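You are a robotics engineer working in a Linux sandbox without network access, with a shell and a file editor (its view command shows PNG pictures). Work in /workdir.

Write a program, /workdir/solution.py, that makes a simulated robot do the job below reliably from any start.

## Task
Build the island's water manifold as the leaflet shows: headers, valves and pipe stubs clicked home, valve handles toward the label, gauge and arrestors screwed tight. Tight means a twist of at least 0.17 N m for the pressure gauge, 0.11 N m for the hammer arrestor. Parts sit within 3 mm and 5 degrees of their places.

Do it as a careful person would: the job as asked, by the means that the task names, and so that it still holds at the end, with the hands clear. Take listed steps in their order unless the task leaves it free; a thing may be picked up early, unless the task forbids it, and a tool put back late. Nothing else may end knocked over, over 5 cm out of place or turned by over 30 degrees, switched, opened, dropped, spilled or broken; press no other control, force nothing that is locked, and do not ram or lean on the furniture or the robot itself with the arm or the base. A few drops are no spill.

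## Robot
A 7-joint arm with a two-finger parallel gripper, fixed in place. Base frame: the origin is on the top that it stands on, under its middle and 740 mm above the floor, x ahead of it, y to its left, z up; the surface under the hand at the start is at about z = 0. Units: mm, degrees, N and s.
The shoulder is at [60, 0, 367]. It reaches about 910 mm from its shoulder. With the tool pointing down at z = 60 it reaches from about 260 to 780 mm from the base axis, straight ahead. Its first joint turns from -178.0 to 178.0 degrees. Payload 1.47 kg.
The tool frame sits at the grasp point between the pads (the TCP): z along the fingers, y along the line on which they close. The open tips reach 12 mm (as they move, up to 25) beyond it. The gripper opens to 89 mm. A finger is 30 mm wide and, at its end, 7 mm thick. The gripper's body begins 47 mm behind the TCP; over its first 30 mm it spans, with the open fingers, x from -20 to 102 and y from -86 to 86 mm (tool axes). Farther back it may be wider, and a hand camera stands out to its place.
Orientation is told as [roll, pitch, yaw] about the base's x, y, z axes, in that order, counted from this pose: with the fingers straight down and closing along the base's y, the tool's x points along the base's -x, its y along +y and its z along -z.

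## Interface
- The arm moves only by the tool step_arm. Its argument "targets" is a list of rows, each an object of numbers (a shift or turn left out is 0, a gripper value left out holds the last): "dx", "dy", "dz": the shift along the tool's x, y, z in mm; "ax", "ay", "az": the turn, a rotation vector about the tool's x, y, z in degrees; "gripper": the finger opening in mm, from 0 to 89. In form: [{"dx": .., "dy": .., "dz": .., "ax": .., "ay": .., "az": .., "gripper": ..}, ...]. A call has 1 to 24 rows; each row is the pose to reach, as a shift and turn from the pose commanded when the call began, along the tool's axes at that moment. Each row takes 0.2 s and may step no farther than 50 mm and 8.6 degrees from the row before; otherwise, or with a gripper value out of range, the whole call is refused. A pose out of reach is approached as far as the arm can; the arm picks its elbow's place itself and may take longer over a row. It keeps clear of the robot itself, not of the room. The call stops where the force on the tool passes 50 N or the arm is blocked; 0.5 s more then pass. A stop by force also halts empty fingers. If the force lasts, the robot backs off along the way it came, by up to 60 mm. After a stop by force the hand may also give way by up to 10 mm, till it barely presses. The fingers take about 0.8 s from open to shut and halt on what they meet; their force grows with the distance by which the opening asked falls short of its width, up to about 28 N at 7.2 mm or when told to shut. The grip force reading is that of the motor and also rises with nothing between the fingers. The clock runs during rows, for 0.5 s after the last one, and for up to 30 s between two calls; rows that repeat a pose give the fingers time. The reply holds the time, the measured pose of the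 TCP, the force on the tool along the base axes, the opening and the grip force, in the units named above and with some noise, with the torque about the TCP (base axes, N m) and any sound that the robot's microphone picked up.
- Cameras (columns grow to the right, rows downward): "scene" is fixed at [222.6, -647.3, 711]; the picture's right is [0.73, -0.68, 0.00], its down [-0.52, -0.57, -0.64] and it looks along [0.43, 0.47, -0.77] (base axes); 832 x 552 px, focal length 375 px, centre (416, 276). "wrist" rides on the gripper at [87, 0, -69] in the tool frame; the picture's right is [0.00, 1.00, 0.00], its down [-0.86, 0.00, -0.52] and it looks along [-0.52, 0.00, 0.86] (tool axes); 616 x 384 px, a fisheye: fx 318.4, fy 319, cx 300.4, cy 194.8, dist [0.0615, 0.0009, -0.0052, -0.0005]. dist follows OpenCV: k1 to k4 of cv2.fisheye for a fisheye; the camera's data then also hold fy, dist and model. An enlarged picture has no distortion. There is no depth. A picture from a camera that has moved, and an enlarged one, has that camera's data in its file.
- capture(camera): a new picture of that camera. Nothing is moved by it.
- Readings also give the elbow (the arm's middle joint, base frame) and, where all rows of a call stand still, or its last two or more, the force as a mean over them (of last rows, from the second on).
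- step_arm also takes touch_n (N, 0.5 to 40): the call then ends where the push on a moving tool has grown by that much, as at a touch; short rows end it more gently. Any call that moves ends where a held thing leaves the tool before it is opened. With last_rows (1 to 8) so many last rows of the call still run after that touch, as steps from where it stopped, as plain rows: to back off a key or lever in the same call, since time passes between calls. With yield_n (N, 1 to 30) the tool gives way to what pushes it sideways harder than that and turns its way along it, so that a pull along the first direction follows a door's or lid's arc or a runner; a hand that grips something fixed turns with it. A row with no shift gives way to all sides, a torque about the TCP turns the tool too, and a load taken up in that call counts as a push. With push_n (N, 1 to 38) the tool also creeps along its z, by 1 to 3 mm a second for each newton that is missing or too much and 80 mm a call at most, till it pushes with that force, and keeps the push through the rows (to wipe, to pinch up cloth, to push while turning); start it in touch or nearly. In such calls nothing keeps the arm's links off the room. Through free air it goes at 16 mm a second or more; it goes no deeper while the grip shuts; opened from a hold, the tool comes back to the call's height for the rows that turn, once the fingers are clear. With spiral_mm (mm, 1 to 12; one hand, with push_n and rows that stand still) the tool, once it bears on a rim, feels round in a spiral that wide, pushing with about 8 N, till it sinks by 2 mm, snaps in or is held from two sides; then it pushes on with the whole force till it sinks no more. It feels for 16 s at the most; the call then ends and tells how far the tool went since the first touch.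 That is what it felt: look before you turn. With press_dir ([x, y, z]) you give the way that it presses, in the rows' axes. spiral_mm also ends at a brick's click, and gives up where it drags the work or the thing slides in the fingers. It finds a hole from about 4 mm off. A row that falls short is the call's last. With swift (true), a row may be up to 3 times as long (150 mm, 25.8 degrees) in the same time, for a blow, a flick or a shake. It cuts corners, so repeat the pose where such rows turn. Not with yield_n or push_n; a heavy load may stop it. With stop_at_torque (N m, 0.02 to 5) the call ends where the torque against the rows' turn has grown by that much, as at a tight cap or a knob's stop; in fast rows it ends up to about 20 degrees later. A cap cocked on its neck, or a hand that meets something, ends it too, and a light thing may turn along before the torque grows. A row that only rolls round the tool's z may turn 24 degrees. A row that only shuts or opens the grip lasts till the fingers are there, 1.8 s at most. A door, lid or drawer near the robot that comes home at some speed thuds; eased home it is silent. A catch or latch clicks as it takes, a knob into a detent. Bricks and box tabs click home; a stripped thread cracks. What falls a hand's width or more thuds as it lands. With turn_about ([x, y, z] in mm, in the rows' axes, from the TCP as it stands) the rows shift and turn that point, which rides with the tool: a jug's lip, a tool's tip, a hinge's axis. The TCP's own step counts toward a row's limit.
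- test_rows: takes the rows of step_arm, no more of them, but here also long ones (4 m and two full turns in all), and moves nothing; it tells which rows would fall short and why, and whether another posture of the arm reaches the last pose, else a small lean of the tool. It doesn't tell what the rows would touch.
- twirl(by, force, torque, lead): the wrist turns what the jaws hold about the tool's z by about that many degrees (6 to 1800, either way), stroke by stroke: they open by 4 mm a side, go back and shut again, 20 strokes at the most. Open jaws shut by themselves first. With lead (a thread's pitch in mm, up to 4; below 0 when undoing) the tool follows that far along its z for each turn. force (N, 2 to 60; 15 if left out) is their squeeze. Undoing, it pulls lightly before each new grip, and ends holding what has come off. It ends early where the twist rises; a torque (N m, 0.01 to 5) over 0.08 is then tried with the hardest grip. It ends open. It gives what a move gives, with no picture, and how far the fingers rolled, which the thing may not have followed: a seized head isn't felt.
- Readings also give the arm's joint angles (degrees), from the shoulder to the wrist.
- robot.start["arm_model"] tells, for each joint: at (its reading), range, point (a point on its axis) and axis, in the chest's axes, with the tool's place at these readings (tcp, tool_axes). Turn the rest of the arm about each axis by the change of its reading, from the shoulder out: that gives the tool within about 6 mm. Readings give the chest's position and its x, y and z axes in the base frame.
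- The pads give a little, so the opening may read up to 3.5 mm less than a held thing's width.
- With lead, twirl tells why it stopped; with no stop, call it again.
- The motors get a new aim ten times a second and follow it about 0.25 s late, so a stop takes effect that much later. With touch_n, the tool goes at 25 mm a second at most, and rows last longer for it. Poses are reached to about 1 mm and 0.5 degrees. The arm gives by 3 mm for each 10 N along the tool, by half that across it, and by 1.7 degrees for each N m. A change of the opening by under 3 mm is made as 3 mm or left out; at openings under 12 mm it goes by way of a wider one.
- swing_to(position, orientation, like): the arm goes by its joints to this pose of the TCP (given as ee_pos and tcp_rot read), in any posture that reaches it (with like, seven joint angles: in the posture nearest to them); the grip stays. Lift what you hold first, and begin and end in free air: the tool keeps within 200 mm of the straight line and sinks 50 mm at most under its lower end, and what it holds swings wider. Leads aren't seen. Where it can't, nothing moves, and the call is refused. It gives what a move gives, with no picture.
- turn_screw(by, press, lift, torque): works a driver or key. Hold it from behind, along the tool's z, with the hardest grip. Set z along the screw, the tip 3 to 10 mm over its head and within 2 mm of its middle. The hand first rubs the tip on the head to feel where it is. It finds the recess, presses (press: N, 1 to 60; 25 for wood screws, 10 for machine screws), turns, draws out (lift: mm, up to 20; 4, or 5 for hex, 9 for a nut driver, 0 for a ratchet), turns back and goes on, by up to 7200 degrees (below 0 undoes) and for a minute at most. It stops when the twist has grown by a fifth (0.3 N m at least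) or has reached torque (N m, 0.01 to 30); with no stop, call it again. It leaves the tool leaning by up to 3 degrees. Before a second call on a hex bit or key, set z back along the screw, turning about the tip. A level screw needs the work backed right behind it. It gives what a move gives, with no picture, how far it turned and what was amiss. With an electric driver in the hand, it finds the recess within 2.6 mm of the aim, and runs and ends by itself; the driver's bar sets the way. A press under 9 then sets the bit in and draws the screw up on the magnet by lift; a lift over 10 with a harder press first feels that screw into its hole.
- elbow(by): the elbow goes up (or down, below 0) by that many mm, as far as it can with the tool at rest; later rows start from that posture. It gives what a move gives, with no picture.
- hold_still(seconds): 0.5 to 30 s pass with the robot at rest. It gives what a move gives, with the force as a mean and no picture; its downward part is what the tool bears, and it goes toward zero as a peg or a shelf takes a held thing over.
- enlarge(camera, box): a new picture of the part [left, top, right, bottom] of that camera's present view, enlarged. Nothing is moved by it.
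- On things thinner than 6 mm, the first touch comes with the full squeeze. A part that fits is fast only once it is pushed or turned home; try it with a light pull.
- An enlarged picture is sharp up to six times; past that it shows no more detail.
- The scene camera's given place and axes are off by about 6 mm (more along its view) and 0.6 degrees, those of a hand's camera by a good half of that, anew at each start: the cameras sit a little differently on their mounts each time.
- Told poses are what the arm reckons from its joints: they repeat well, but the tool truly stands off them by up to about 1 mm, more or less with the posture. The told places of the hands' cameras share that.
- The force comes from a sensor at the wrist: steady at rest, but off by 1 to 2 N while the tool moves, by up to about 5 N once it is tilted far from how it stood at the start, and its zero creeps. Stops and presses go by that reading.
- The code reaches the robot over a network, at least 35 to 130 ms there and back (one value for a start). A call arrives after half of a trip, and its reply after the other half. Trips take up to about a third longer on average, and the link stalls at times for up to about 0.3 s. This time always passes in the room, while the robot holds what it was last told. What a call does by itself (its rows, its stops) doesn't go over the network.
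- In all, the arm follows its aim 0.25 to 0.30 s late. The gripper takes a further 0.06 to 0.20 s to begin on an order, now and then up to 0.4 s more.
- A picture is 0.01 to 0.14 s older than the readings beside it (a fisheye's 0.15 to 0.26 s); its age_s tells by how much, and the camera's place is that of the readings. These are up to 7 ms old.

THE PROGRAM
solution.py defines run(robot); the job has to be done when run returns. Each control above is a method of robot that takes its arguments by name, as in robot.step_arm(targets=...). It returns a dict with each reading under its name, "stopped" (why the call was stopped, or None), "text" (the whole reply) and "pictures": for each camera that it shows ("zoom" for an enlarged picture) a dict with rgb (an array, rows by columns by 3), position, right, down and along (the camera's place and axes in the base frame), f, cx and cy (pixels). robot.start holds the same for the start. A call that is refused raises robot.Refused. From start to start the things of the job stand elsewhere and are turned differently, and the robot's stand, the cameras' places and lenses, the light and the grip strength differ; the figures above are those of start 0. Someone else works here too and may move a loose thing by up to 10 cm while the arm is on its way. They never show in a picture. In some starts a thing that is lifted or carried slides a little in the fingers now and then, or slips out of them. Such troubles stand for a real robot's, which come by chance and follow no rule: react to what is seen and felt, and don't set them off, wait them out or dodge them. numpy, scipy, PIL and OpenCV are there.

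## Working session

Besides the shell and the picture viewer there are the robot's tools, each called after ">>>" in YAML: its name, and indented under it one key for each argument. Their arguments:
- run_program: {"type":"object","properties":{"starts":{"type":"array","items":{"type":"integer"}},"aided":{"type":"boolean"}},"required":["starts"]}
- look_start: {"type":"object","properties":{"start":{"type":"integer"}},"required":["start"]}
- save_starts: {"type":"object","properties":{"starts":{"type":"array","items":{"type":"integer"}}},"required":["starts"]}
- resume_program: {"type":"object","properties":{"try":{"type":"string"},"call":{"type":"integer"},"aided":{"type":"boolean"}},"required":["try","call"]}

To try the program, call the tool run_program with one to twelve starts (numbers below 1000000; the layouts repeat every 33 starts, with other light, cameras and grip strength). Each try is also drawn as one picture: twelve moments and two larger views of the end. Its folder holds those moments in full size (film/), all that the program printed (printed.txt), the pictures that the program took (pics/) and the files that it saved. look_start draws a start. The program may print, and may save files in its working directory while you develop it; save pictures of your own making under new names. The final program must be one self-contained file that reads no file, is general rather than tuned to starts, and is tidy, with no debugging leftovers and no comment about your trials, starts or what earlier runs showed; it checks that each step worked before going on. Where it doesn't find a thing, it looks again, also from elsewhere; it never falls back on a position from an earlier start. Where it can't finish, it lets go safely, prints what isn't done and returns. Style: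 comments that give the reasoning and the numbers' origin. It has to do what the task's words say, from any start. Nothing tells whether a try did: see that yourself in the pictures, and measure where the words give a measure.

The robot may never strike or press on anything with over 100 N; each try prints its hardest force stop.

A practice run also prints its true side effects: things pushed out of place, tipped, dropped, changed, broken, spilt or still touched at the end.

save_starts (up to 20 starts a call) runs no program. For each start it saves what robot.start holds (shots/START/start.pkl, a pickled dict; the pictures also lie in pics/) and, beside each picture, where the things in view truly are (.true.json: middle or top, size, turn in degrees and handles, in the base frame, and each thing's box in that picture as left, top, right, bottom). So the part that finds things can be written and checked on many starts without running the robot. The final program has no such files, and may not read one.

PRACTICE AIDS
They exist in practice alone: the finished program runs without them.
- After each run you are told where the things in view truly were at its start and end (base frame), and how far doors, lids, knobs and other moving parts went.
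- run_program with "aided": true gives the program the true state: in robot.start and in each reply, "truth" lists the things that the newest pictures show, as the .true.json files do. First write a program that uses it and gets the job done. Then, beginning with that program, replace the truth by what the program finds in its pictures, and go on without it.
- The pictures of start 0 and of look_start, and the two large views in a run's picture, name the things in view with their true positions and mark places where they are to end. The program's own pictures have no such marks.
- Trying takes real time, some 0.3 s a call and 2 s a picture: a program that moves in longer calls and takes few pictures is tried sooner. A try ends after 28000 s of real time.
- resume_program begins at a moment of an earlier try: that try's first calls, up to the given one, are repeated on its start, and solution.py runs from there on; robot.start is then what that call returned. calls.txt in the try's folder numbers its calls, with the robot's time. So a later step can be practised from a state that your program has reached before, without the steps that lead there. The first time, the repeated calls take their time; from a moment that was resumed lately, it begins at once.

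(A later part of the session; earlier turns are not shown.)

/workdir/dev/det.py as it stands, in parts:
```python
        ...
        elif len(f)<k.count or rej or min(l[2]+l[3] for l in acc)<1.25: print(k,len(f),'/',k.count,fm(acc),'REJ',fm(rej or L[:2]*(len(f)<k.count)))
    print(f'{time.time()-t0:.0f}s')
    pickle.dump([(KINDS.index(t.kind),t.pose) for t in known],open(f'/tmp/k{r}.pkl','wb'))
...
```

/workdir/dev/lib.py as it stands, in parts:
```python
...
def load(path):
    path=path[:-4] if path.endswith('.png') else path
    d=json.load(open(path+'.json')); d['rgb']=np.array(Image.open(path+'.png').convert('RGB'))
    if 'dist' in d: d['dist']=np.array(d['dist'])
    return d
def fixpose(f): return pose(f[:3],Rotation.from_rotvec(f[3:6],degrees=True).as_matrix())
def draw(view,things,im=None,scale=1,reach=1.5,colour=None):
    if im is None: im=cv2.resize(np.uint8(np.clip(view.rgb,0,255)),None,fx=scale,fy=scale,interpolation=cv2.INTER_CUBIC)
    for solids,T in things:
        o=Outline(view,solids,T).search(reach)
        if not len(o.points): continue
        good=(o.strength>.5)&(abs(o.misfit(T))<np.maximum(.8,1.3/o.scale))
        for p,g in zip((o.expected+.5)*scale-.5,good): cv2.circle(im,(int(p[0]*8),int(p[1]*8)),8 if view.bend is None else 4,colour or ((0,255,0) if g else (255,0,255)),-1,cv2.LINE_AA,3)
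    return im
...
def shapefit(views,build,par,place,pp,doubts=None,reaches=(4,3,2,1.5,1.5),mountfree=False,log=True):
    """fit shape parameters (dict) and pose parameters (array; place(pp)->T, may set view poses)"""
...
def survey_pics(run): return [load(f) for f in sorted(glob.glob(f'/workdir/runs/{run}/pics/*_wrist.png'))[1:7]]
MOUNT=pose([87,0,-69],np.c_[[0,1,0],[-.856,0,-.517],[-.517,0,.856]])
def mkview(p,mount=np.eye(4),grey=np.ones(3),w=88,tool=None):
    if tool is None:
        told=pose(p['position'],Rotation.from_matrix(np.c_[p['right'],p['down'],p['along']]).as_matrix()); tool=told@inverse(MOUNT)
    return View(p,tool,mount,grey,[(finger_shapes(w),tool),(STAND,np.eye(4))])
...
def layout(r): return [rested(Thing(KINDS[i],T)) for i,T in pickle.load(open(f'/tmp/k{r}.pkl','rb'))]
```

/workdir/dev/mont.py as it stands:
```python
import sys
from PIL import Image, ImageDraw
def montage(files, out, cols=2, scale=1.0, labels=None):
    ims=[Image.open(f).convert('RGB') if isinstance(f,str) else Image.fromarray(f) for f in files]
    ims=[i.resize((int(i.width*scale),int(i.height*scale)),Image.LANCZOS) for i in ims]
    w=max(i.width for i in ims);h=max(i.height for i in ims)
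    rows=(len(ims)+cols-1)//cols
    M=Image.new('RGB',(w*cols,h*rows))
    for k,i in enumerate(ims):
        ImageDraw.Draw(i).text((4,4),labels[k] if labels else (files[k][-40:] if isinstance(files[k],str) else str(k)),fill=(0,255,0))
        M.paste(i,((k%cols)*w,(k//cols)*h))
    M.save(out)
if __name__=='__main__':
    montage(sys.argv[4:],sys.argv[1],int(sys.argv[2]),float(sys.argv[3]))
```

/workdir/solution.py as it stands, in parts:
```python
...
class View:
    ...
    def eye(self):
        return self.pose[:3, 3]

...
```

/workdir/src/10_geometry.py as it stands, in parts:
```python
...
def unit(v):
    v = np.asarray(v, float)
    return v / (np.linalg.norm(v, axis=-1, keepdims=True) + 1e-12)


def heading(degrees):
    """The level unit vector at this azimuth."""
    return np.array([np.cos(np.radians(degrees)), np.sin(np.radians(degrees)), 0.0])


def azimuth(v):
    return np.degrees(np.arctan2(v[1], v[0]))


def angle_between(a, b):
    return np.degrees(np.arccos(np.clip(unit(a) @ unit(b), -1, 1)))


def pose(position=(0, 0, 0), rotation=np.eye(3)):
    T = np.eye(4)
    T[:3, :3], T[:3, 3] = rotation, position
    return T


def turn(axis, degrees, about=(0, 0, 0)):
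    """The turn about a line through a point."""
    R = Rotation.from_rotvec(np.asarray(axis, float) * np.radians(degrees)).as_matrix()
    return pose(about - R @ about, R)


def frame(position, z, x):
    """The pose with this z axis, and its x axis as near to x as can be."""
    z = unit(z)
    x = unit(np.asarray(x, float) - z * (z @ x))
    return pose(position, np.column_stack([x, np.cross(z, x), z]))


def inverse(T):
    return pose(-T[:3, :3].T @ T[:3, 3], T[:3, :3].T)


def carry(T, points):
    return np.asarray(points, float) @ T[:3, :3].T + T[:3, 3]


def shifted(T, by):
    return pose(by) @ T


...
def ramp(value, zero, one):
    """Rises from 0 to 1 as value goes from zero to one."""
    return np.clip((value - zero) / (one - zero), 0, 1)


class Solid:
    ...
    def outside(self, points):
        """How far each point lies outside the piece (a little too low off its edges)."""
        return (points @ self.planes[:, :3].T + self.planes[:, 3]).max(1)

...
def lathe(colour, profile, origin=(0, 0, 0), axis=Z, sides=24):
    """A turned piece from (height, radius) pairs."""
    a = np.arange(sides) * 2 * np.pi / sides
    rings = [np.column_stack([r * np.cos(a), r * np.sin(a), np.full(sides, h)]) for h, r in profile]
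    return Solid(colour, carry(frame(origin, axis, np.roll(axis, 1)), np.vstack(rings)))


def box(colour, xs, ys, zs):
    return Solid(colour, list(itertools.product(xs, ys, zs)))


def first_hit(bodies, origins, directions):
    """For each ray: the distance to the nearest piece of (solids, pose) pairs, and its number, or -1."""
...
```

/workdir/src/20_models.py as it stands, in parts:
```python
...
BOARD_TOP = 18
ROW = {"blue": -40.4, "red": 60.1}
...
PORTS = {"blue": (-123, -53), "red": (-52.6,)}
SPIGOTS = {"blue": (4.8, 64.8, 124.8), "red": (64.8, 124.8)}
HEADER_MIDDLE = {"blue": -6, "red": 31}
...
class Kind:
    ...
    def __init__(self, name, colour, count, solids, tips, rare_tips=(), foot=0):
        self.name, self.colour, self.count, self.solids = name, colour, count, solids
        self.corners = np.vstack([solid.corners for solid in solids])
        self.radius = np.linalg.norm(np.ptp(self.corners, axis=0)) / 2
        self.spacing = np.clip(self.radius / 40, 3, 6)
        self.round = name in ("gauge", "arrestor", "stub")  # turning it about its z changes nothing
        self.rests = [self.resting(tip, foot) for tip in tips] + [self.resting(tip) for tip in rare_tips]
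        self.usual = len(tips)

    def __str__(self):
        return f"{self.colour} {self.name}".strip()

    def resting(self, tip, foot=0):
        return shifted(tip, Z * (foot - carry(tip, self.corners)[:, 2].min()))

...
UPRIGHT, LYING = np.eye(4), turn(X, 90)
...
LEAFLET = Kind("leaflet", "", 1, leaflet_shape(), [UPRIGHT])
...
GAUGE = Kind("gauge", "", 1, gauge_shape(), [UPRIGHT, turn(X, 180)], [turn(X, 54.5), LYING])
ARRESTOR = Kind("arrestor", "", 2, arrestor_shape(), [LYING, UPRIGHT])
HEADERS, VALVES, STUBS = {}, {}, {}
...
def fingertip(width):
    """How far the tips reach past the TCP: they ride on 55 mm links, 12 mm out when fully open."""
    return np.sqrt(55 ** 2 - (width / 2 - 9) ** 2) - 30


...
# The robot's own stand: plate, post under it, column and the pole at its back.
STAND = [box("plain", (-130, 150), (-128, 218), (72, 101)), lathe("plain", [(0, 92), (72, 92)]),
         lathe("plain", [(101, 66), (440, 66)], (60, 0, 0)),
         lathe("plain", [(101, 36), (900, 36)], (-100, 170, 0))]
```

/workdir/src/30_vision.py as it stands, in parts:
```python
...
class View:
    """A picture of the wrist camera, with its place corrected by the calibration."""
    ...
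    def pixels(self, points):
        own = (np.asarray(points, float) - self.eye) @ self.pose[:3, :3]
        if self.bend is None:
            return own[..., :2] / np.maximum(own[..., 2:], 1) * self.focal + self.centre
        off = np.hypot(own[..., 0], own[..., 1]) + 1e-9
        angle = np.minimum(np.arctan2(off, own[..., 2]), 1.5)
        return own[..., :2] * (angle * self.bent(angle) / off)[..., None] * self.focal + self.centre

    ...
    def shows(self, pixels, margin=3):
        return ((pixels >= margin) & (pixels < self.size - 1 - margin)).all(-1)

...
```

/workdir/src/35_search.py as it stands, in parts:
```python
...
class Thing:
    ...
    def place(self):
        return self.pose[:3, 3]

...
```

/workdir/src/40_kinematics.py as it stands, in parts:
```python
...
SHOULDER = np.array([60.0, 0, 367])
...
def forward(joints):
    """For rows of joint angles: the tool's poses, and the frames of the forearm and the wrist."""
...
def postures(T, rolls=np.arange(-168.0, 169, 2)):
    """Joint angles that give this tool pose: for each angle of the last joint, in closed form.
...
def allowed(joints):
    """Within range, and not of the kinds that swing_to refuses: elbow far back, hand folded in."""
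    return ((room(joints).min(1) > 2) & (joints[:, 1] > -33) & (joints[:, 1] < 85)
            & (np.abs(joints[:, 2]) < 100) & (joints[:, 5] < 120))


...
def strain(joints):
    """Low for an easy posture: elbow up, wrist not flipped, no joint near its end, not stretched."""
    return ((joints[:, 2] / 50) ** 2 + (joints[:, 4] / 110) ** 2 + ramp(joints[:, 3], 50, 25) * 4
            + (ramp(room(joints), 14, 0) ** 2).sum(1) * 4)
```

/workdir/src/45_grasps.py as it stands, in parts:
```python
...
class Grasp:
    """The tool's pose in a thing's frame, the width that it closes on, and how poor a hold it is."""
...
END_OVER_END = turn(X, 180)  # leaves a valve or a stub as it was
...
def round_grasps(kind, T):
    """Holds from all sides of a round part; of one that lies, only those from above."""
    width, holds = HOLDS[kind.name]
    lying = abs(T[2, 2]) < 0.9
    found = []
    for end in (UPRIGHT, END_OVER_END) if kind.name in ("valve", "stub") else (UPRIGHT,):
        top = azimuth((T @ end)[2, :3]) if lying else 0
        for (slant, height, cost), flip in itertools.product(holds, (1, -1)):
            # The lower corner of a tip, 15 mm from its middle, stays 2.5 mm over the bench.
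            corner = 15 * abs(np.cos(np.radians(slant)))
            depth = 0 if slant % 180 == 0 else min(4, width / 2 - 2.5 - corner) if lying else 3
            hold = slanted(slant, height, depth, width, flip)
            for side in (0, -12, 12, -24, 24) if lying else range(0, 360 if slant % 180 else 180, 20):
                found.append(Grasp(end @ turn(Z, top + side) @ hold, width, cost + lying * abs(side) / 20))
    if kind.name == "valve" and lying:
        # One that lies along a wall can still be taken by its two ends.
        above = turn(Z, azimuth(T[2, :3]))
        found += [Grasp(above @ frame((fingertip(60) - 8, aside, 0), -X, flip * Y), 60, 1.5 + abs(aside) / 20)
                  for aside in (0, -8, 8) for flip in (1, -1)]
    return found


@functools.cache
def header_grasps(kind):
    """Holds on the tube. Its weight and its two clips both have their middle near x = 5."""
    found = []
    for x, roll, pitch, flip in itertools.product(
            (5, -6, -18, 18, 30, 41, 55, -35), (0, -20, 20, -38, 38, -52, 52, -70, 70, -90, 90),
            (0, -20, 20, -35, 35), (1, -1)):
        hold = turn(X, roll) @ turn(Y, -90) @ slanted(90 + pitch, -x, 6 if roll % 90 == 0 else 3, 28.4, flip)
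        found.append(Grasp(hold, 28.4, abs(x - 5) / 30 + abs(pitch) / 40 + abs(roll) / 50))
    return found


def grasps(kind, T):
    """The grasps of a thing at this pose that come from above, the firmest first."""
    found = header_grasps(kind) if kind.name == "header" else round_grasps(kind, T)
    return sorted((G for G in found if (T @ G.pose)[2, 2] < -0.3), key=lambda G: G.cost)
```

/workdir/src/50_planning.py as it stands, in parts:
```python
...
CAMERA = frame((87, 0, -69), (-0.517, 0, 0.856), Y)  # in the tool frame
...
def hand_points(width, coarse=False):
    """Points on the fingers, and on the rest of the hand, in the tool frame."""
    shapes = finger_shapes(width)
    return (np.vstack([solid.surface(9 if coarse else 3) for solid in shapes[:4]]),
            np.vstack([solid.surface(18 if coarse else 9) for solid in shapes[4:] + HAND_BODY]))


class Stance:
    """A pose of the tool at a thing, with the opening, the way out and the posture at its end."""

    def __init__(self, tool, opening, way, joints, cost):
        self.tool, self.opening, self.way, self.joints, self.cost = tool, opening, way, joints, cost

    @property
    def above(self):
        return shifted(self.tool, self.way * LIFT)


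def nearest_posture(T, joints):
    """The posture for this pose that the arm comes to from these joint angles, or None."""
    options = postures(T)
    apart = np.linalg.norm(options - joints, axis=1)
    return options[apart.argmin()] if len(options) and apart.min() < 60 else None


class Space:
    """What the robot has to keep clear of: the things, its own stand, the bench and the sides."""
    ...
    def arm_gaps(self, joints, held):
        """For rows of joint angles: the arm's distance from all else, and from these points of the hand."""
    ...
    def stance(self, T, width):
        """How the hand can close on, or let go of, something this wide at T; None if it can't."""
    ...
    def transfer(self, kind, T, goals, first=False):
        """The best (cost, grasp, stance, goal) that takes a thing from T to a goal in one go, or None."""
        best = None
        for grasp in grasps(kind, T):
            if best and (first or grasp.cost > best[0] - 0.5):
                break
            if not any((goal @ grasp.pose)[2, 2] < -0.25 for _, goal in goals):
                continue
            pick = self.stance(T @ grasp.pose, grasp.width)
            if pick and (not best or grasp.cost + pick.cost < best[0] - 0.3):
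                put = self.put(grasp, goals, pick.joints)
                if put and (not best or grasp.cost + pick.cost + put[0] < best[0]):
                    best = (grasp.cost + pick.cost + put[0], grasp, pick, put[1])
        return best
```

View /tmp/a.png

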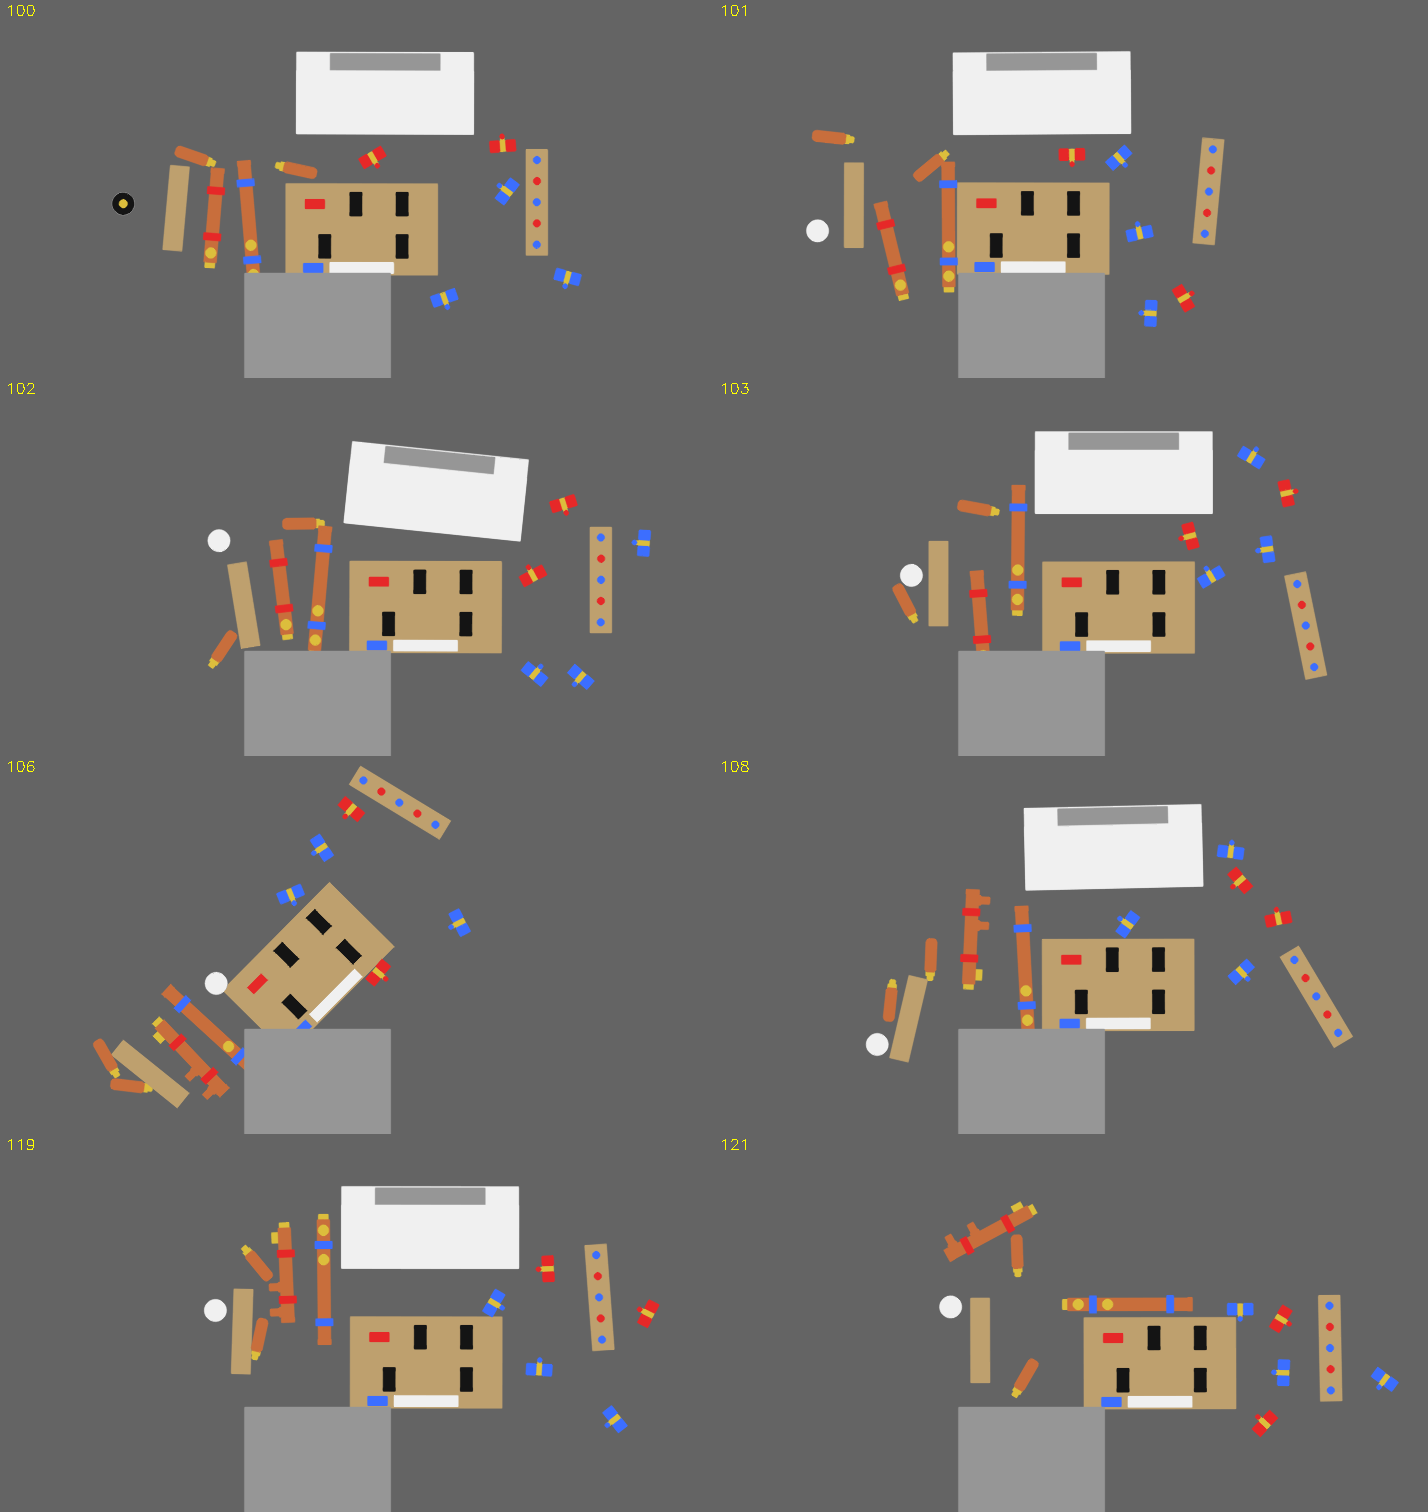

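```bash
cd /workdir; cat > /tmp/t.py <<'E'
from lib import *
ims=[]
def edges(v,im,sc=1):
    for solids,T in [(STAND[:1],np.eye(4))]:
        C=solids[0].corners
        for a,b in itertools.combinations(C,2):
            if (abs(a-b)>1).sum()==1:
                p=v.pixels(np.linspace(a,b,60))
                for q in p[v.shows(p)]: cv2.circle(im,(int((q[0]+.5)*sc),int((q[1]+.5)*sc)),1,(0,255,0),-1)
    return im
P=survey_pics('007_start106')
for p in P[1:5]:
    v=mkview(p); im=np.uint8(np.clip(v.rgb*1.3,0,255)); ims.append(edges(v,im))
p=load('/workdir/shots/7/pics/000_scene.png'); v=View(p,np.eye(4),np.eye(4),np.ones(3),[]); im=cv2.resize(p['rgb'],None,fx=2,fy=2,interpolation=cv2.INTER_CUBIC); im=edges(v,im,2)
c=(v.pixels([120,50,60])*2).astype(int); y0=max(0,c[1]-300); x0=max(0,c[0]-616); im=im[y0:y0+600,x0:x0+1232]
Image.fromarray(np.vstack([np.hstack(ims[:2]),np.hstack(ims[2:]),im])).save('/tmp/a.png')
E
dev/py /tmp/t.py
```

```text
(no output)
```

View /tmp/a.png

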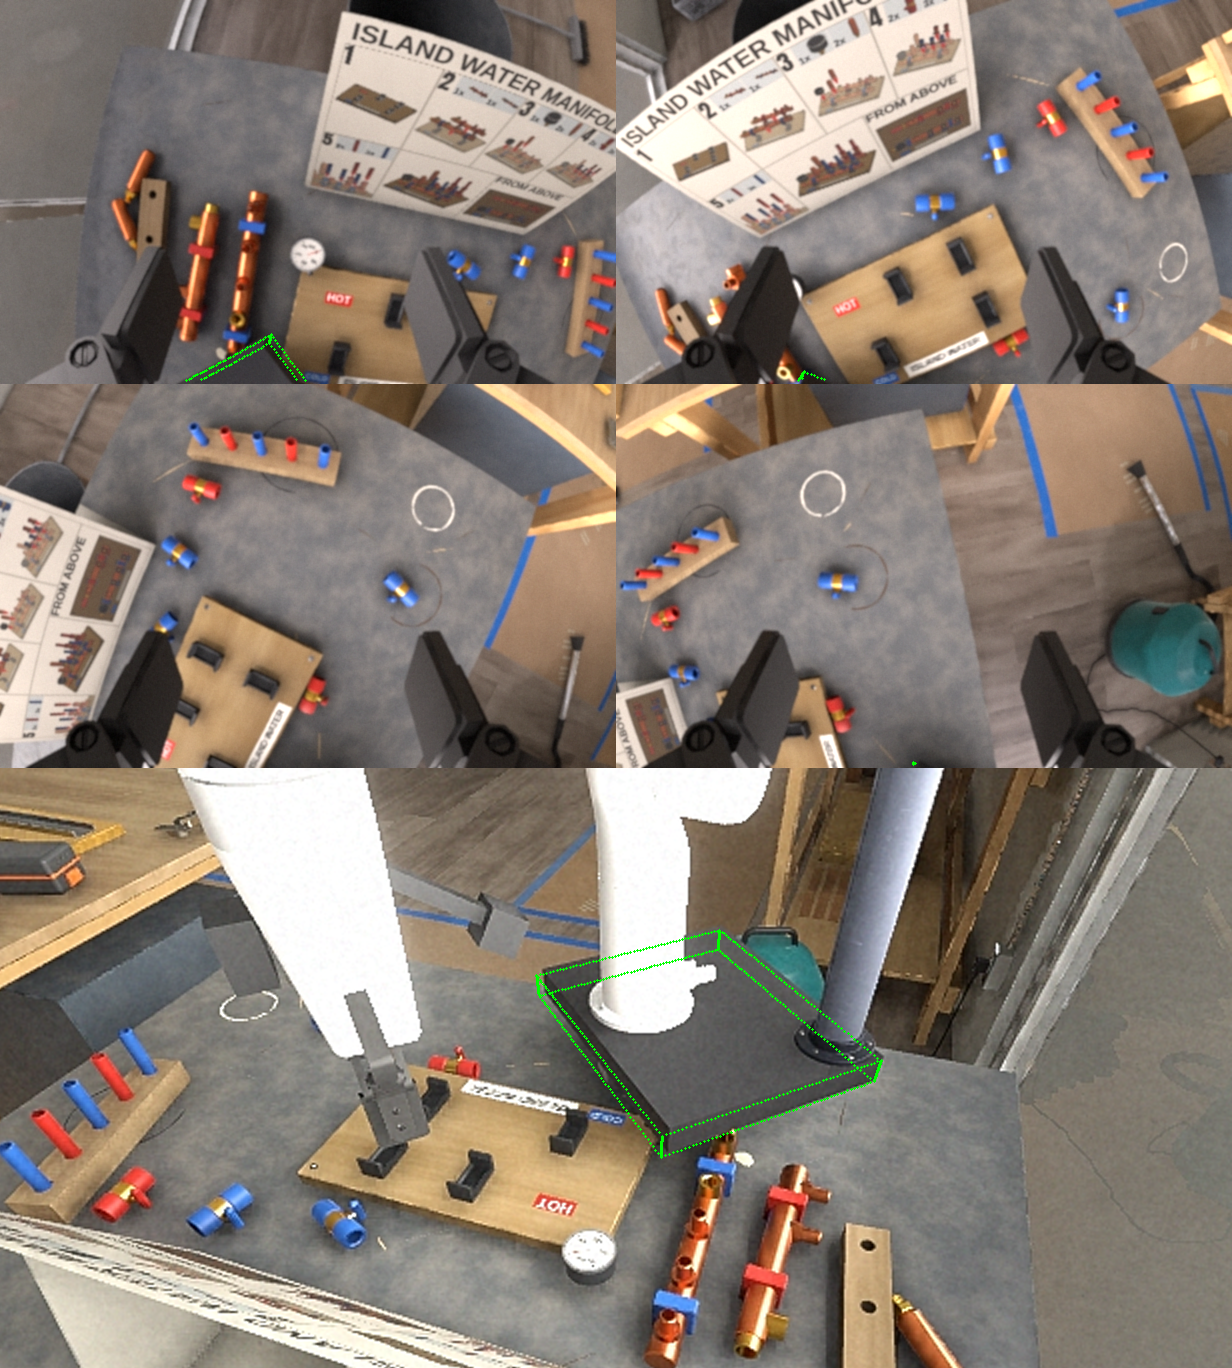

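```bash
cd /workdir; cat > /tmp/t.py <<'E'
from lib import *
FIX=fixpose([0.89,1.23,-4.72,0.14,-0.23,-0.22])
V=[]
for f in sorted(glob.glob('/workdir/runs/0*_start0/pics/*_wrist.png')+glob.glob('/workdir/runs/0*_start0/pics/*_zoom.png')):
    p=load(f)
    if np.linalg.norm(np.array(p['position'])-[222.6,-647.3,711])<20: continue
    if 'dist' not in p: continue
    v=mkview(p,MOUNT@FIX@inverse(MOUNT),np.array([1.04,1,.94]))
    n=v.shows(v.pixels(np.linspace([150,-125,72],[150,215,72],20))).sum()
    if n>5 and not any(np.linalg.norm(v.eye-u.eye)<30 for u in V): V.append(v); print(f[-34:],v.eye,n)
def build(p): return [box('black',(-130,p['xf']),(p['y0'],p['y1']),(p['zb'],p['zt']))]
for v in V: v.hiders=v.hiders[:1]+[(STAND[2:],np.eye(4))]
S,T,_=shapefit(V,build,dict(xf=148,y0=-126,y1=216,zb=72,zt=100),lambda pp:np.eye(4),np.zeros(0),reaches=(8,6,4,3,2,2))
ims=[draw(v,[(S,T)],reach=2) for v in V[:6]]
ims+= [ims[0]*0]*(6-len(ims))
Image.fromarray(np.vstack([np.hstack(ims[i:i+2]) for i in (0,2,4)])).save('/tmp/a.png')
E
dev/py /tmp/t.py
```

```text
runs/005_start0/pics/009_wrist.png [ 251.7 -150.8  303.9] 16
runs/005_start0/pics/012_wrist.png [291.3 190.7 303.4] 7
runs/006_start0/pics/010_wrist.png [ 381.1 -404.2  403. ] 20
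runs/006_start0/pics/025_wrist.png [ 374.9 -152.2  258.6] 18
runs/006_start0/pics/030_wrist.png [265.8 -40.2 258.7] 7
runs/006_start0/pics/035_wrist.png [ 154.4 -149.9  258.7] 12
runs/006_start0/pics/040_wrist.png [ 263.6 -261.5  258.4] 10
runs/006_start0/pics/044_wrist.png [ 292.6 -151.9  352. ] 20
runs/006_start0/pics/049_wrist.png [ 264.1 -323.2  193. ] 20
runs/008_start0/pics/021_wrist.png [453.1 145.1 252.3] 20
runs/008_start0/pics/025_wrist.png [ 214.1 -207.5  165.7] 7
runs/008_start0/pics/048_wrist.png [367.9 212.3 252.1] 19
runs/008_start0/pics/052_wrist.png [ 314.2 -230.   164.8] 7
{'xf': 136.84, 'y0': -131.04, 'y1': 214.85, 'zb': 68.16, 'zt': 102.92} [] support 0.69 med 0.161
```

View /tmp/a.png

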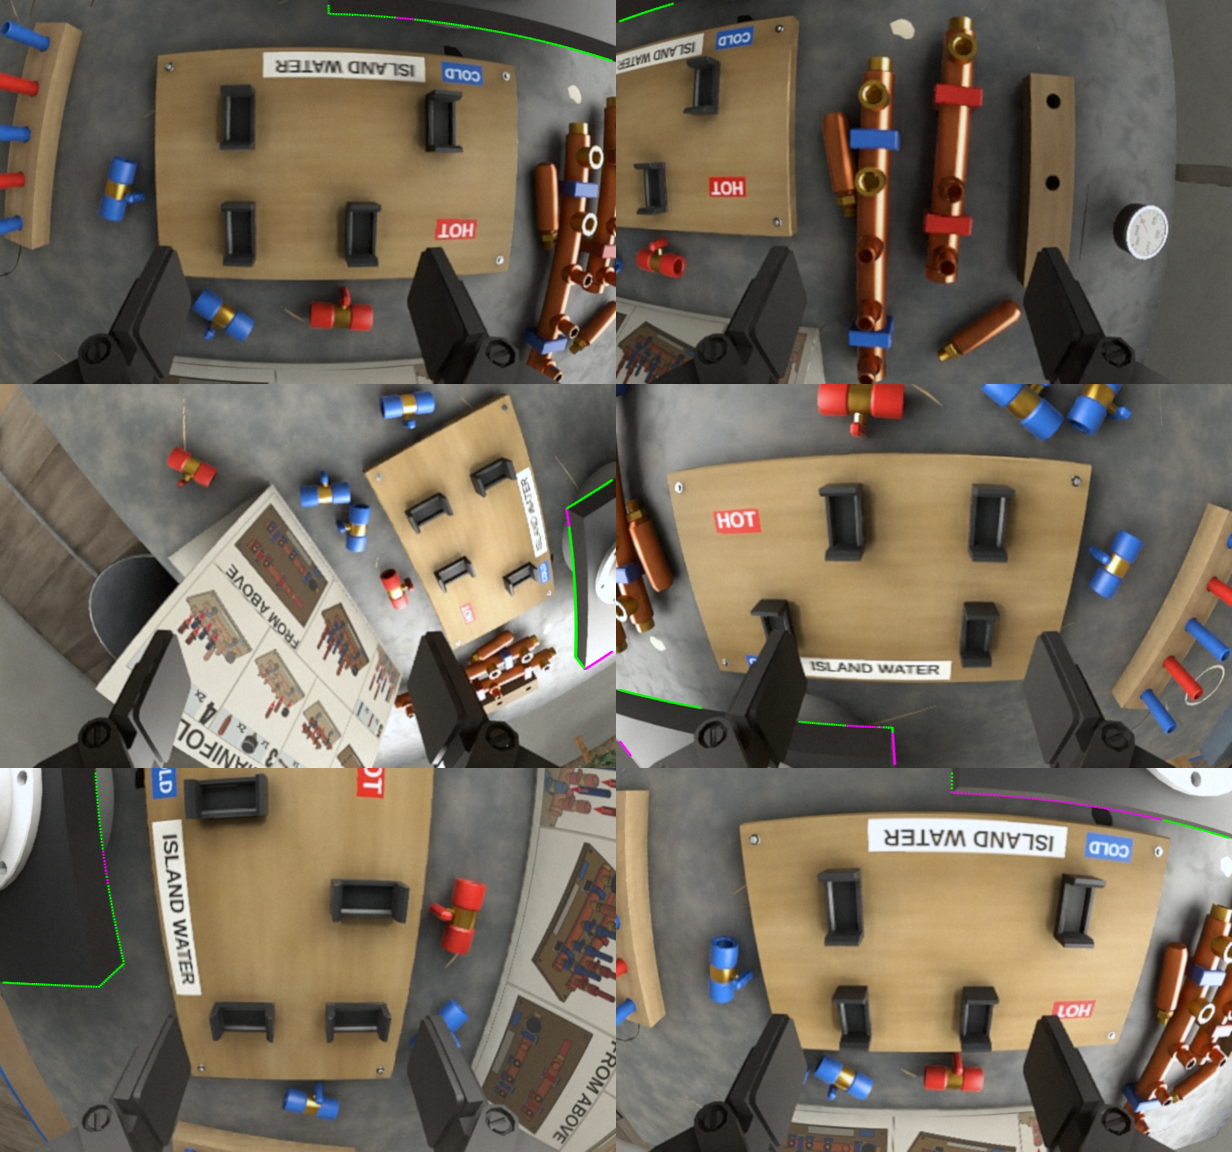

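```bash
cd /workdir; python3 - <<'E'
p='/workdir/src/20_models.py'
s=open(p).read()
s=s.replace('''STAND = [box("plain", (-130, 150), (-128, 218), (72, 101)), lathe("plain", [(0, 92), (72, 92)]),
         lathe("plain", [(101, 66), (440, 66)], (60, 0, 0)),
         lathe("plain", [(101, 36), (900, 36)], (-100, 170, 0))]''','''PLATE = box("plain", (-137, 137.5), (-131.5, 215.5), (68, 103))
STAND = [PLATE, lathe("plain", [(0, 92), (68, 92)]), lathe("plain", [(103, 66), (440, 66)], (60, 0, 0)),
         lathe("plain", [(103, 36), (900, 36)], (-100, 170, 0))]''')
open(p,'w').write(s)
p='/workdir/src/45_grasps.py'
s=open(p).read()
s=s.replace('''            for side in (0, -12, 12, -24, 24) if lying else range(0, 360 if slant % 180 else 180, 20):
                found.append(Grasp(end @ turn(Z, top + side) @ hold, width, cost + lying * abs(side) / 20))''','''            for side in (0, -12, 12, -24, 24) if lying else range(0, 360 if slant % 180 else 180, 20):
                rolled = pose(X * abs(side) / 10 * lying * abs(np.cos(np.radians(slant))))
                found.append(Grasp(end @ turn(Z, top + side) @ rolled @ hold, width, cost + lying * abs(side) / 20))''')
s=s.replace('''        # One that lies along a wall can still be taken by its two ends.
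        above = turn(Z, azimuth(T[2, :3]))
        found += [Grasp(above @ frame((fingertip(60) - 8, aside, 0), -X, flip * Y), 60, 1.5 + abs(aside) / 20)
                  for aside in (0, -8, 8) for flip in (1, -1)]''','''        # One that lies along a wall, or far out, can still be taken by its two ends.
        for side, aside, flip in itertools.product((0, -15, 15, -28, 28, -40, 40, -50, 50), (0, -7, 7), (1, -1)):
            depth = 8 - abs(side) / 7 - abs(aside * side) / 70
            hold = turn(Z, azimuth(T[2, :3]) + side) @ frame((fingertip(60) - depth, aside, 0), -X, flip * Y)
            found.append(Grasp(hold, 60, 1 + abs(aside) / 20 + abs(side) / 60))''')
s=s[:s.index('def grasps(')]+'''def grasps(kind, T):
    """The grasps of a thing at this pose that come from above, the firmest first."""
    found = []
    for grasp in header_grasps(kind) if kind.name == "header" else round_grasps(kind, T):
        tilt = angle_between((T @ grasp.pose)[:3, 2], -Z)
        if tilt < 62:
            found.append(Grasp(grasp.pose, grasp.width, grasp.cost + ramp(tilt, 42, 62)))
    return sorted(found, key=lambda grasp: grasp.cost)
'''
open(p,'w').write(s)
p='/workdir/src/50_planning.py'
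s=open(p).read()
s=s.replace('''class Stance:''','''@functools.cache
def own_tree(kind):
    return cKDTree(kind.points)


def leaves_room(kind, grasp):
    """Whether the hand, 3 mm a side from the hold, is clear of the thing's other parts."""
    fingers, body = (carry(grasp.pose, points) for points in hand_points(round(grasp.width + 6)))
    return (own_tree(kind).query(fingers, distance_upper_bound=2)[0].min() > 1.5
            and own_tree(kind).query(body, distance_upper_bound=6)[0].min() > 5)


class Stance:''')
s=s.replace('''            pick = self.stance(T @ grasp.pose, grasp.width)
            if pick and (not best or grasp.cost + pick.cost < best[0] - 0.3):''','''            pick = self.stance(T @ grasp.pose, grasp.width)
            if pick and (not best or grasp.cost + pick.cost < best[0] - 0.3) and leaves_room(kind, grasp):''')
s+='''
    def free_spots(self, near):
        """The four best places on the bench to set something down: roomy, in easy reach, near."""
        grid = np.stack(np.meshgrid(np.arange(-470, 471, 30), np.arange(-240, 301, 30), [-BOARD_TOP]), -1)
        spots = carry(self.board, grid.reshape(-1, 3))
        room = cKDTree(self.tree.data[:, :2]).query(spots[:, :2])[0]
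        reach = np.linalg.norm((spots - SHOULDER)[:, :2], axis=1)
        worth = (np.minimum(room, 160) - np.maximum(np.abs(reach - 440) - 100, 0)
                 - 0.05 * np.linalg.norm(spots - near, axis=1))
        chosen = []
        for _ in range(4):
            chosen.append(spots[worth.argmax()])
            worth[np.linalg.norm(spots - chosen[-1], axis=1) < 110] = -np.inf
        return chosen

    def layovers(self, thing, goals):
        """(cost, pose) pairs for setting a thing down, by how well it can go on from there."""
        kind, found = thing.kind, []
        for spot in self.free_spots(thing.place):
            for rest, yaw in itertools.product(kind.perches, range(0, 360, 30)):
                T = pose(spot) @ turn(Z, yaw) @ rest
                if self.gaps(carry(T, kind.points), 25).min() < 25:
                    continue
                onward = self.transfer(kind, T, goals, first=True)
                found.append((onward[0] if onward else 20, T))
                if onward and kind.name == "header":
                    # Let go 14 degrees short of upright, it drops onto its feet.
                    found += [(onward[0] + 0.5, pose(spot) @ turn(Z, yaw) @ kind.resting(turn(X, lean)))
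                              for lean in (-14, 14)]
            if sum(cost < 20 for cost, _ in found) >= 12:
                break
        return found

    def way_out(self, thing, tool, width):
        """The shifts that bring a held thing out from under the plate, if it lies there."""
        points = thing.points

        def roofed(shift, heights):
            return any(PLATE.outside(points + shift + Z * height).min() < 3 for height in heights)

        if not roofed(0, range(0, 105, 15)):
            return []
        hand = carry(tool, np.vstack(hand_points(round(width), True)))
        options = []
        for lift, length, bearing in itertools.product((26, 12, 2), (25, 50, 90, 140), range(0, 360, 30)):
            slide = Z * lift + heading(bearing) * length
            if roofed(0, [lift]) or roofed(slide - heading(bearing) * 8, range(0, 105, 15)):
                continue
            path = [slide - heading(bearing) * length * share for share in (0.7, 0.35, 0)]
            if min(self.gaps(hand + shift, 5).min() for shift in path) == 5 and len(postures(shifted(tool, slide))):
                brushed = sum((self.gaps(points + shift, 3) < 3).sum() for shift in path)
                options.append((length + 5 * brushed - lift, lift, tuple(slide)))
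        return [Z * min(options)[1], np.array(min(options)[2])] if options else None

    def route(self, start, end, width, load):
        """Joint angles to pass through from start to end, with these points of a held thing."""
        held = np.vstack(hand_points(round(width), True) + (load,))

        def gaps(joints):
            tools = forward(joints)[0]
            points = held @ tools[:, :3, :3].transpose(0, 2, 1) + tools[:, None, :3, 3]
            hand = np.minimum(self.gaps(points, 40), points[..., 2] - self.floor).min(1)
            return np.minimum(hand, self.arm_gaps(joints, held) + 15)

        @functools.cache
        def risk(a, b):
            steps = np.linspace(a, b, int(np.abs(np.subtract(a, b)).max() / 3) + 2)
            room = gaps(steps)
            return 60 * (ramp(room, 40, 10) ** 2).sum() if room.min() > least else np.inf

        def ways_up(joints):
            """From a posture: as it is, or straight up; and from there with the elbow drawn high."""
            ways = [[joints]]
            for height in (70, 150, 240):
                above = nearest_posture(shifted(forward(joints)[0, 0], Z * height), ways[-1][-1])
                ways += [ways[-1] + [above]] if above is not None else []
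            for way, share in itertools.product(ways[::2], (0.4, 1)):
                high = way[-1].copy()
                high[[1, 3]] += share * ((min(high[1], -15), 105) - high[[1, 3]])
                high[5] -= (high - way[-1])[[1, 3]].sum() * np.cos(np.radians(high[4]))
                ways += [way + [high]] if allowed(high[None])[0] else []
            return ways

        def length(path):
            return np.abs(np.diff(path, axis=0)).max(1).sum() + 20 * len(path)

        least = min(12, gaps(np.array([start, end])).min() - 3)
        best, chosen = np.inf, None
        for path in sorted((out + back[::-1] for out in ways_up(start) for back in ways_up(end)), key=length):
            if length(path) > best:
                break
            cost = length(path) + sum(risk(tuple(a), tuple(b)) for a, b in itertools.pairwise(path))
            if cost < best:
                best, chosen = cost, path[1:]
        return chosen

    def lookout(self, point, distance, joints, bearing=None, roll=None):
        """A posture from which the wrist camera sees the point: from above, or from this bearing."""
        hiders = [(STAND, np.eye(4))] + [thing.body for thing in self.things if thing.kind is LEAFLET]
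        options = []
        for slant, side in [(0, 0)] + list(itertools.product((18, 35), range(0, 360, 45))):
            back = Z * np.cos(np.radians(slant)) + heading(side) * np.sin(np.radians(slant))
            wanted = Z if bearing is None else unit(Z + 0.55 * heading(bearing))
            eye = point + back * distance
            if first_hit(hiders, eye, -back[None])[0][0] < distance - 20:
                continue
            for turned in range(0, 360, 45):
                T = frame(eye, -back, heading(turned)) @ inverse(CAMERA)
                found = postures(T, np.arange(-168.0, 169, 4))
                if len(found):
                    costs = strain(found) + np.abs(found - joints).max(1) / 150
                    twist = 0 if roll is None else angle_between(heading(turned), heading(roll)) / 30
                    options.append((costs.min() + angle_between(back, wanted) / 12 + twist, found[costs.argmin()]))
        hand = np.vstack(hand_points(89, True))
        for _, option in sorted(options, key=lambda entry: entry[0]):
            points = carry(forward(option)[0, 0], hand)
            if min(self.gaps(points, 30).min(), points[:, 2].min() - self.floor, self.arm_gaps(option, hand)[0] + 10) > 25:
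                return option
        return None
'''
open(p,'w').write(s)
p='/workdir/src/20_models.py'
s=open(p).read()
s=s.replace('''        self.usual = len(tips)
''','''        self.usual = len(tips)
        # The rests in which it may be set down on the way.
        self.perches = [self.resting(tip) for tip in {"header": [UPRIGHT, LYING, turn(X, -90)],
                                                      "gauge": [LYING, UPRIGHT]}.get(name, [LYING])]
''')
open(p,'w').write(s)
E
cat > dev/plan0.py <<'E'
from lib import *
import time
def header_goal(B,c): return B@pose([HEADER_MIDDLE[c],ROW[c],24])
def steps(B):
    out=[(HEADERS[c],header_goal(B,c)) for c in ('blue','red')]
    out+=[(GAUGE,B@pose([PORTS['blue'][0],ROW['blue'],24+22+25.5])),(ARRESTOR,B@pose([PORTS['blue'][1],ROW['blue'],24+22+49])),(ARRESTOR,B@pose([PORTS['red'][0],ROW['red'],24+22+49]))]
    out+=[(VALVES[c],B@pose([x,ROW[c],75])@turn(Z,-90)) for c in ROW for x in SPIGOTS[c]]
    out+=[(STUBS[c],B@pose([x,ROW[c],125])) for c in ROW for x in SPIGOTS[c]]
    return out
def goals(kind,G):
    if kind.name=='header': return [(0,G)]
    ends=(UPRIGHT,END_OVER_END) if kind.name in('valve','stub') else (UPRIGHT,)
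    return [((2.5 if kind.name=='valve' and s else 0),G@turn(Z,s)@e) for s in range(0,360,20) for e in ends]
tilt=lambda T:angle_between(T[:3,2],-Z)
for r in sys.argv[1:]:
    things=layout(r)
    B=things[0].pose; out=[]; t0=time.time()
    for kind,G in steps(B):
        if kind.name=='stub': break
        res=[]
        for t in things:
            if t.kind is kind and not t.built:
                S=Space([o for o in things if o is not t]); b=S.transfer(kind,t.pose,goals(kind,G)); res.append((b[0] if b else 99,t,b,S))
                if b and b[0]<2.5: break
        if not res: out.append(f'{kind}:none'); continue
        c,t,b,S=min(res,key=lambda e:e[0])
        if b:
            put=S.put(b[1],goals(kind,G),b[2].joints); sl=np.degrees(np.arccos(abs(b[1].pose[2,2])))
            out.append(f"{kind.name[0]}{c:.1f}/{sl:.0f}"+('F' if abs(put[2].joints[4])>120 else '')+('s' if kind.name=='valve' and angle_between(b[3][:3,0],G[:3,0])>1 else ''))
            w=S.way_out(t,b[2].tool,b[1].width)
            if w is None or len(w): out.append(f'out{w}')
            t1=time.time(); R=S.route(b[2].joints,put[2].joints,b[1].width,carry(inverse(b[1].pose),kind.points[::4])); out[-1]+=f'r{len(R) if R else None}'+(f'({time.time()-t1:.0f}s)' if time.time()-t1>2 else '')
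        else:
            t1=time.time(); L=S.layovers(t,goals(kind,G)); b=S.transfer(kind,t.pose,L)
            out.append(f'[{kind} {t.place[:2].round()} '+(f'{b[0]:.1f} w{b[1].width} tilt {tilt(b[2].tool):.0f}->{tilt(b[3]@b[1].pose):.0f} at {b[3][:3,3].round()}' if b else 'NONE')+f' {time.time()-t1:.0f}s]')
        t.pose,t.built=G,True
    print(r,B[:2,3].round(),' '.join(out),f'{time.time()-t0:.0f}s',flush=True)
E
export OMP_NUM_THREADS=1 OPENBLAS_NUM_THREADS=1; (timeout 550 dev/py dev/plan0.py 100 101 102 103 106 108 > /tmp/a.txt 2>&1 &) ; timeout 550 dev/py dev/plan0.py 109 111 116 119 121; sleep 20; cat /tmp/a.txt
```

```text
109 [256. -62.] h1.7/20r2 [red header [538. 292.] 2.4 w28.4 tilt 20->56 at [ 43. 377.  25.] 26s] g0.8/35r1 a0.5/50r1 a2.0/60r1 v1.4/70r2 v2.8/60sr2 v3.6/50Fr2 v0.3/60r2 v2.8/50r3 41s
111 [ 255. -263.] h0.9/0r2 h0.2/0r1 gauge:none a1.7/60r1 a0.3/50r1 v0.6/60r2 v0.6/60r2 v1.4/50r2 v0.7/70r3 v4.2/70sr3 7s
116 [ 255. -161.] h1.7/20 out[array([ 0.,  0., 26.]), array([ 12.5, -21.7,  26. ])]r2 [red header [217. 342.] 5.3 w28.4 tilt 20->56 at [525. 279.  25.] 5s] g0.7/35r1 a0.6/25r2 a1.2/60r1 v0.9/60r2 v0.8/60r2 v0.9/60r2 v3.2/60sr2 v1.9/50r2 21s
119 [ 257. -214.] h0.4/0rNone(2s) [red header [471. 120.] 2.8 w28.4 tilt 20->56 at [  17. -493.   25.] 25s] g0.5/20r1 a1.1/60r2 [arrestor [313. 185.] NONE 1s] v0.6/60r2 v0.7/60r2 v3.3/70sr3 v3.3/60sr1 v2.2/50r2 38s
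121 [ 255. -261.] h0.1/0r1 [red header [567. 142.] 2.5 w28.4 tilt 20->56 at [ 555. -120.   25.] 13s] g0.4/20r1 a0.6/60r1 a0.4/50r1 v0.9/70r2 v2.8/60sr2 [blue valve [ 217. -796.] NONE 1s] v0.4/60r3 v1.3/60r2 21s
100 [255. -60.] h2.0/20 out[array([ 0.,  0., 12.]), array([ 43.3, -25. ,  12. ])]r2 h0.2/0r1 [gauge [316. 508.] 3.4 w50.8 tilt 50->41 at [ 45. 410.  25.] 2s] a1.2/50r1 a1.9/60r3 v3.3/60sr2 v3.3/70sr2 v3.5/60sr3 v4.6/70sr2 v4.9/70sr2 17s
101 [257.  41.] h1.6/20r2 h0.4/0r1 g0.6/20r1 a0.5/50r1 [arrestor [473. 517.] 1.2 w25 tilt 0->0 at [ 48. 511.  12.] 1s] v2.1/70r2 v0.8/60r2 v1.3/70r2 v0.5/60r2 v1.1/60r2 8s
102 [ 256. -212.] h0.6/0 out[array([ 0.,  0., 26.]), array([ 12.5, -21.7,  26. ])]r2 h0.1/0r2 g0.6/20r1 a0.4/50r1 a4.1/60r1 v0.4/60r1 v1.2/60r1 [blue valve [ 408. -732.] NONE 1s] v1.4/70r2 [red valve [ 502. -540.] 1.7 w26.3 tilt 12->15 at [  45. -522.   14.] 1s] 8s
103 [ 255. -162.] h1.1/20r2 h0.6/0 out[array([ 0.,  0., 12.]), array([ 43.3, -25. ,  12. ])]r2 g0.7/35r1 a0.4/50r2 a0.3/50r2 v0.8/70r2 v0.7/60r2 [blue valve [ 612. -478.] 1.9 w26.3 tilt 12->9 at [  15. -442.   14.] 1s] v0.6/60r1 v3.8/60sr1 10s
106 [295.  67.] h1.1/20 out[array([ 0.,  0., 12.]), array([45. , 77.9, 12. ])]r3(4s) [red header [ 86. 348.] 3.0 w28.4 tilt 20->56 at [322. 463.  25.] 19s] g0.6/20r1 a1.0/60r2 a0.9/50r1 v1.1/60r2 v0.5/60r2 v0.5/60r1 v3.7/60sr2 [red valve [285. -99.] 2.7 w60 tilt 0->3 at [ 325. -301.   14.] 1s] 31s
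108 [ 256. -161.] h1.7/20 out[array([ 0.,  0., 26.]), array([ 12.5, -21.7,  26. ])]r2 h6.5/52r3(5s) g0.7/35r1 a0.3/50r2 [arrestor [219. 381.] 1.8 w25 tilt 0->0 at [435. 309.  12.] 1s] v1.4/70r3 v1.0/70r2 [blue valve [ 572. -429.] 1.1 w26.3 tilt 0->3 at [  77. -502.   14.] 0s] v3.0/60sr1 v1.4/50r2 18s
```

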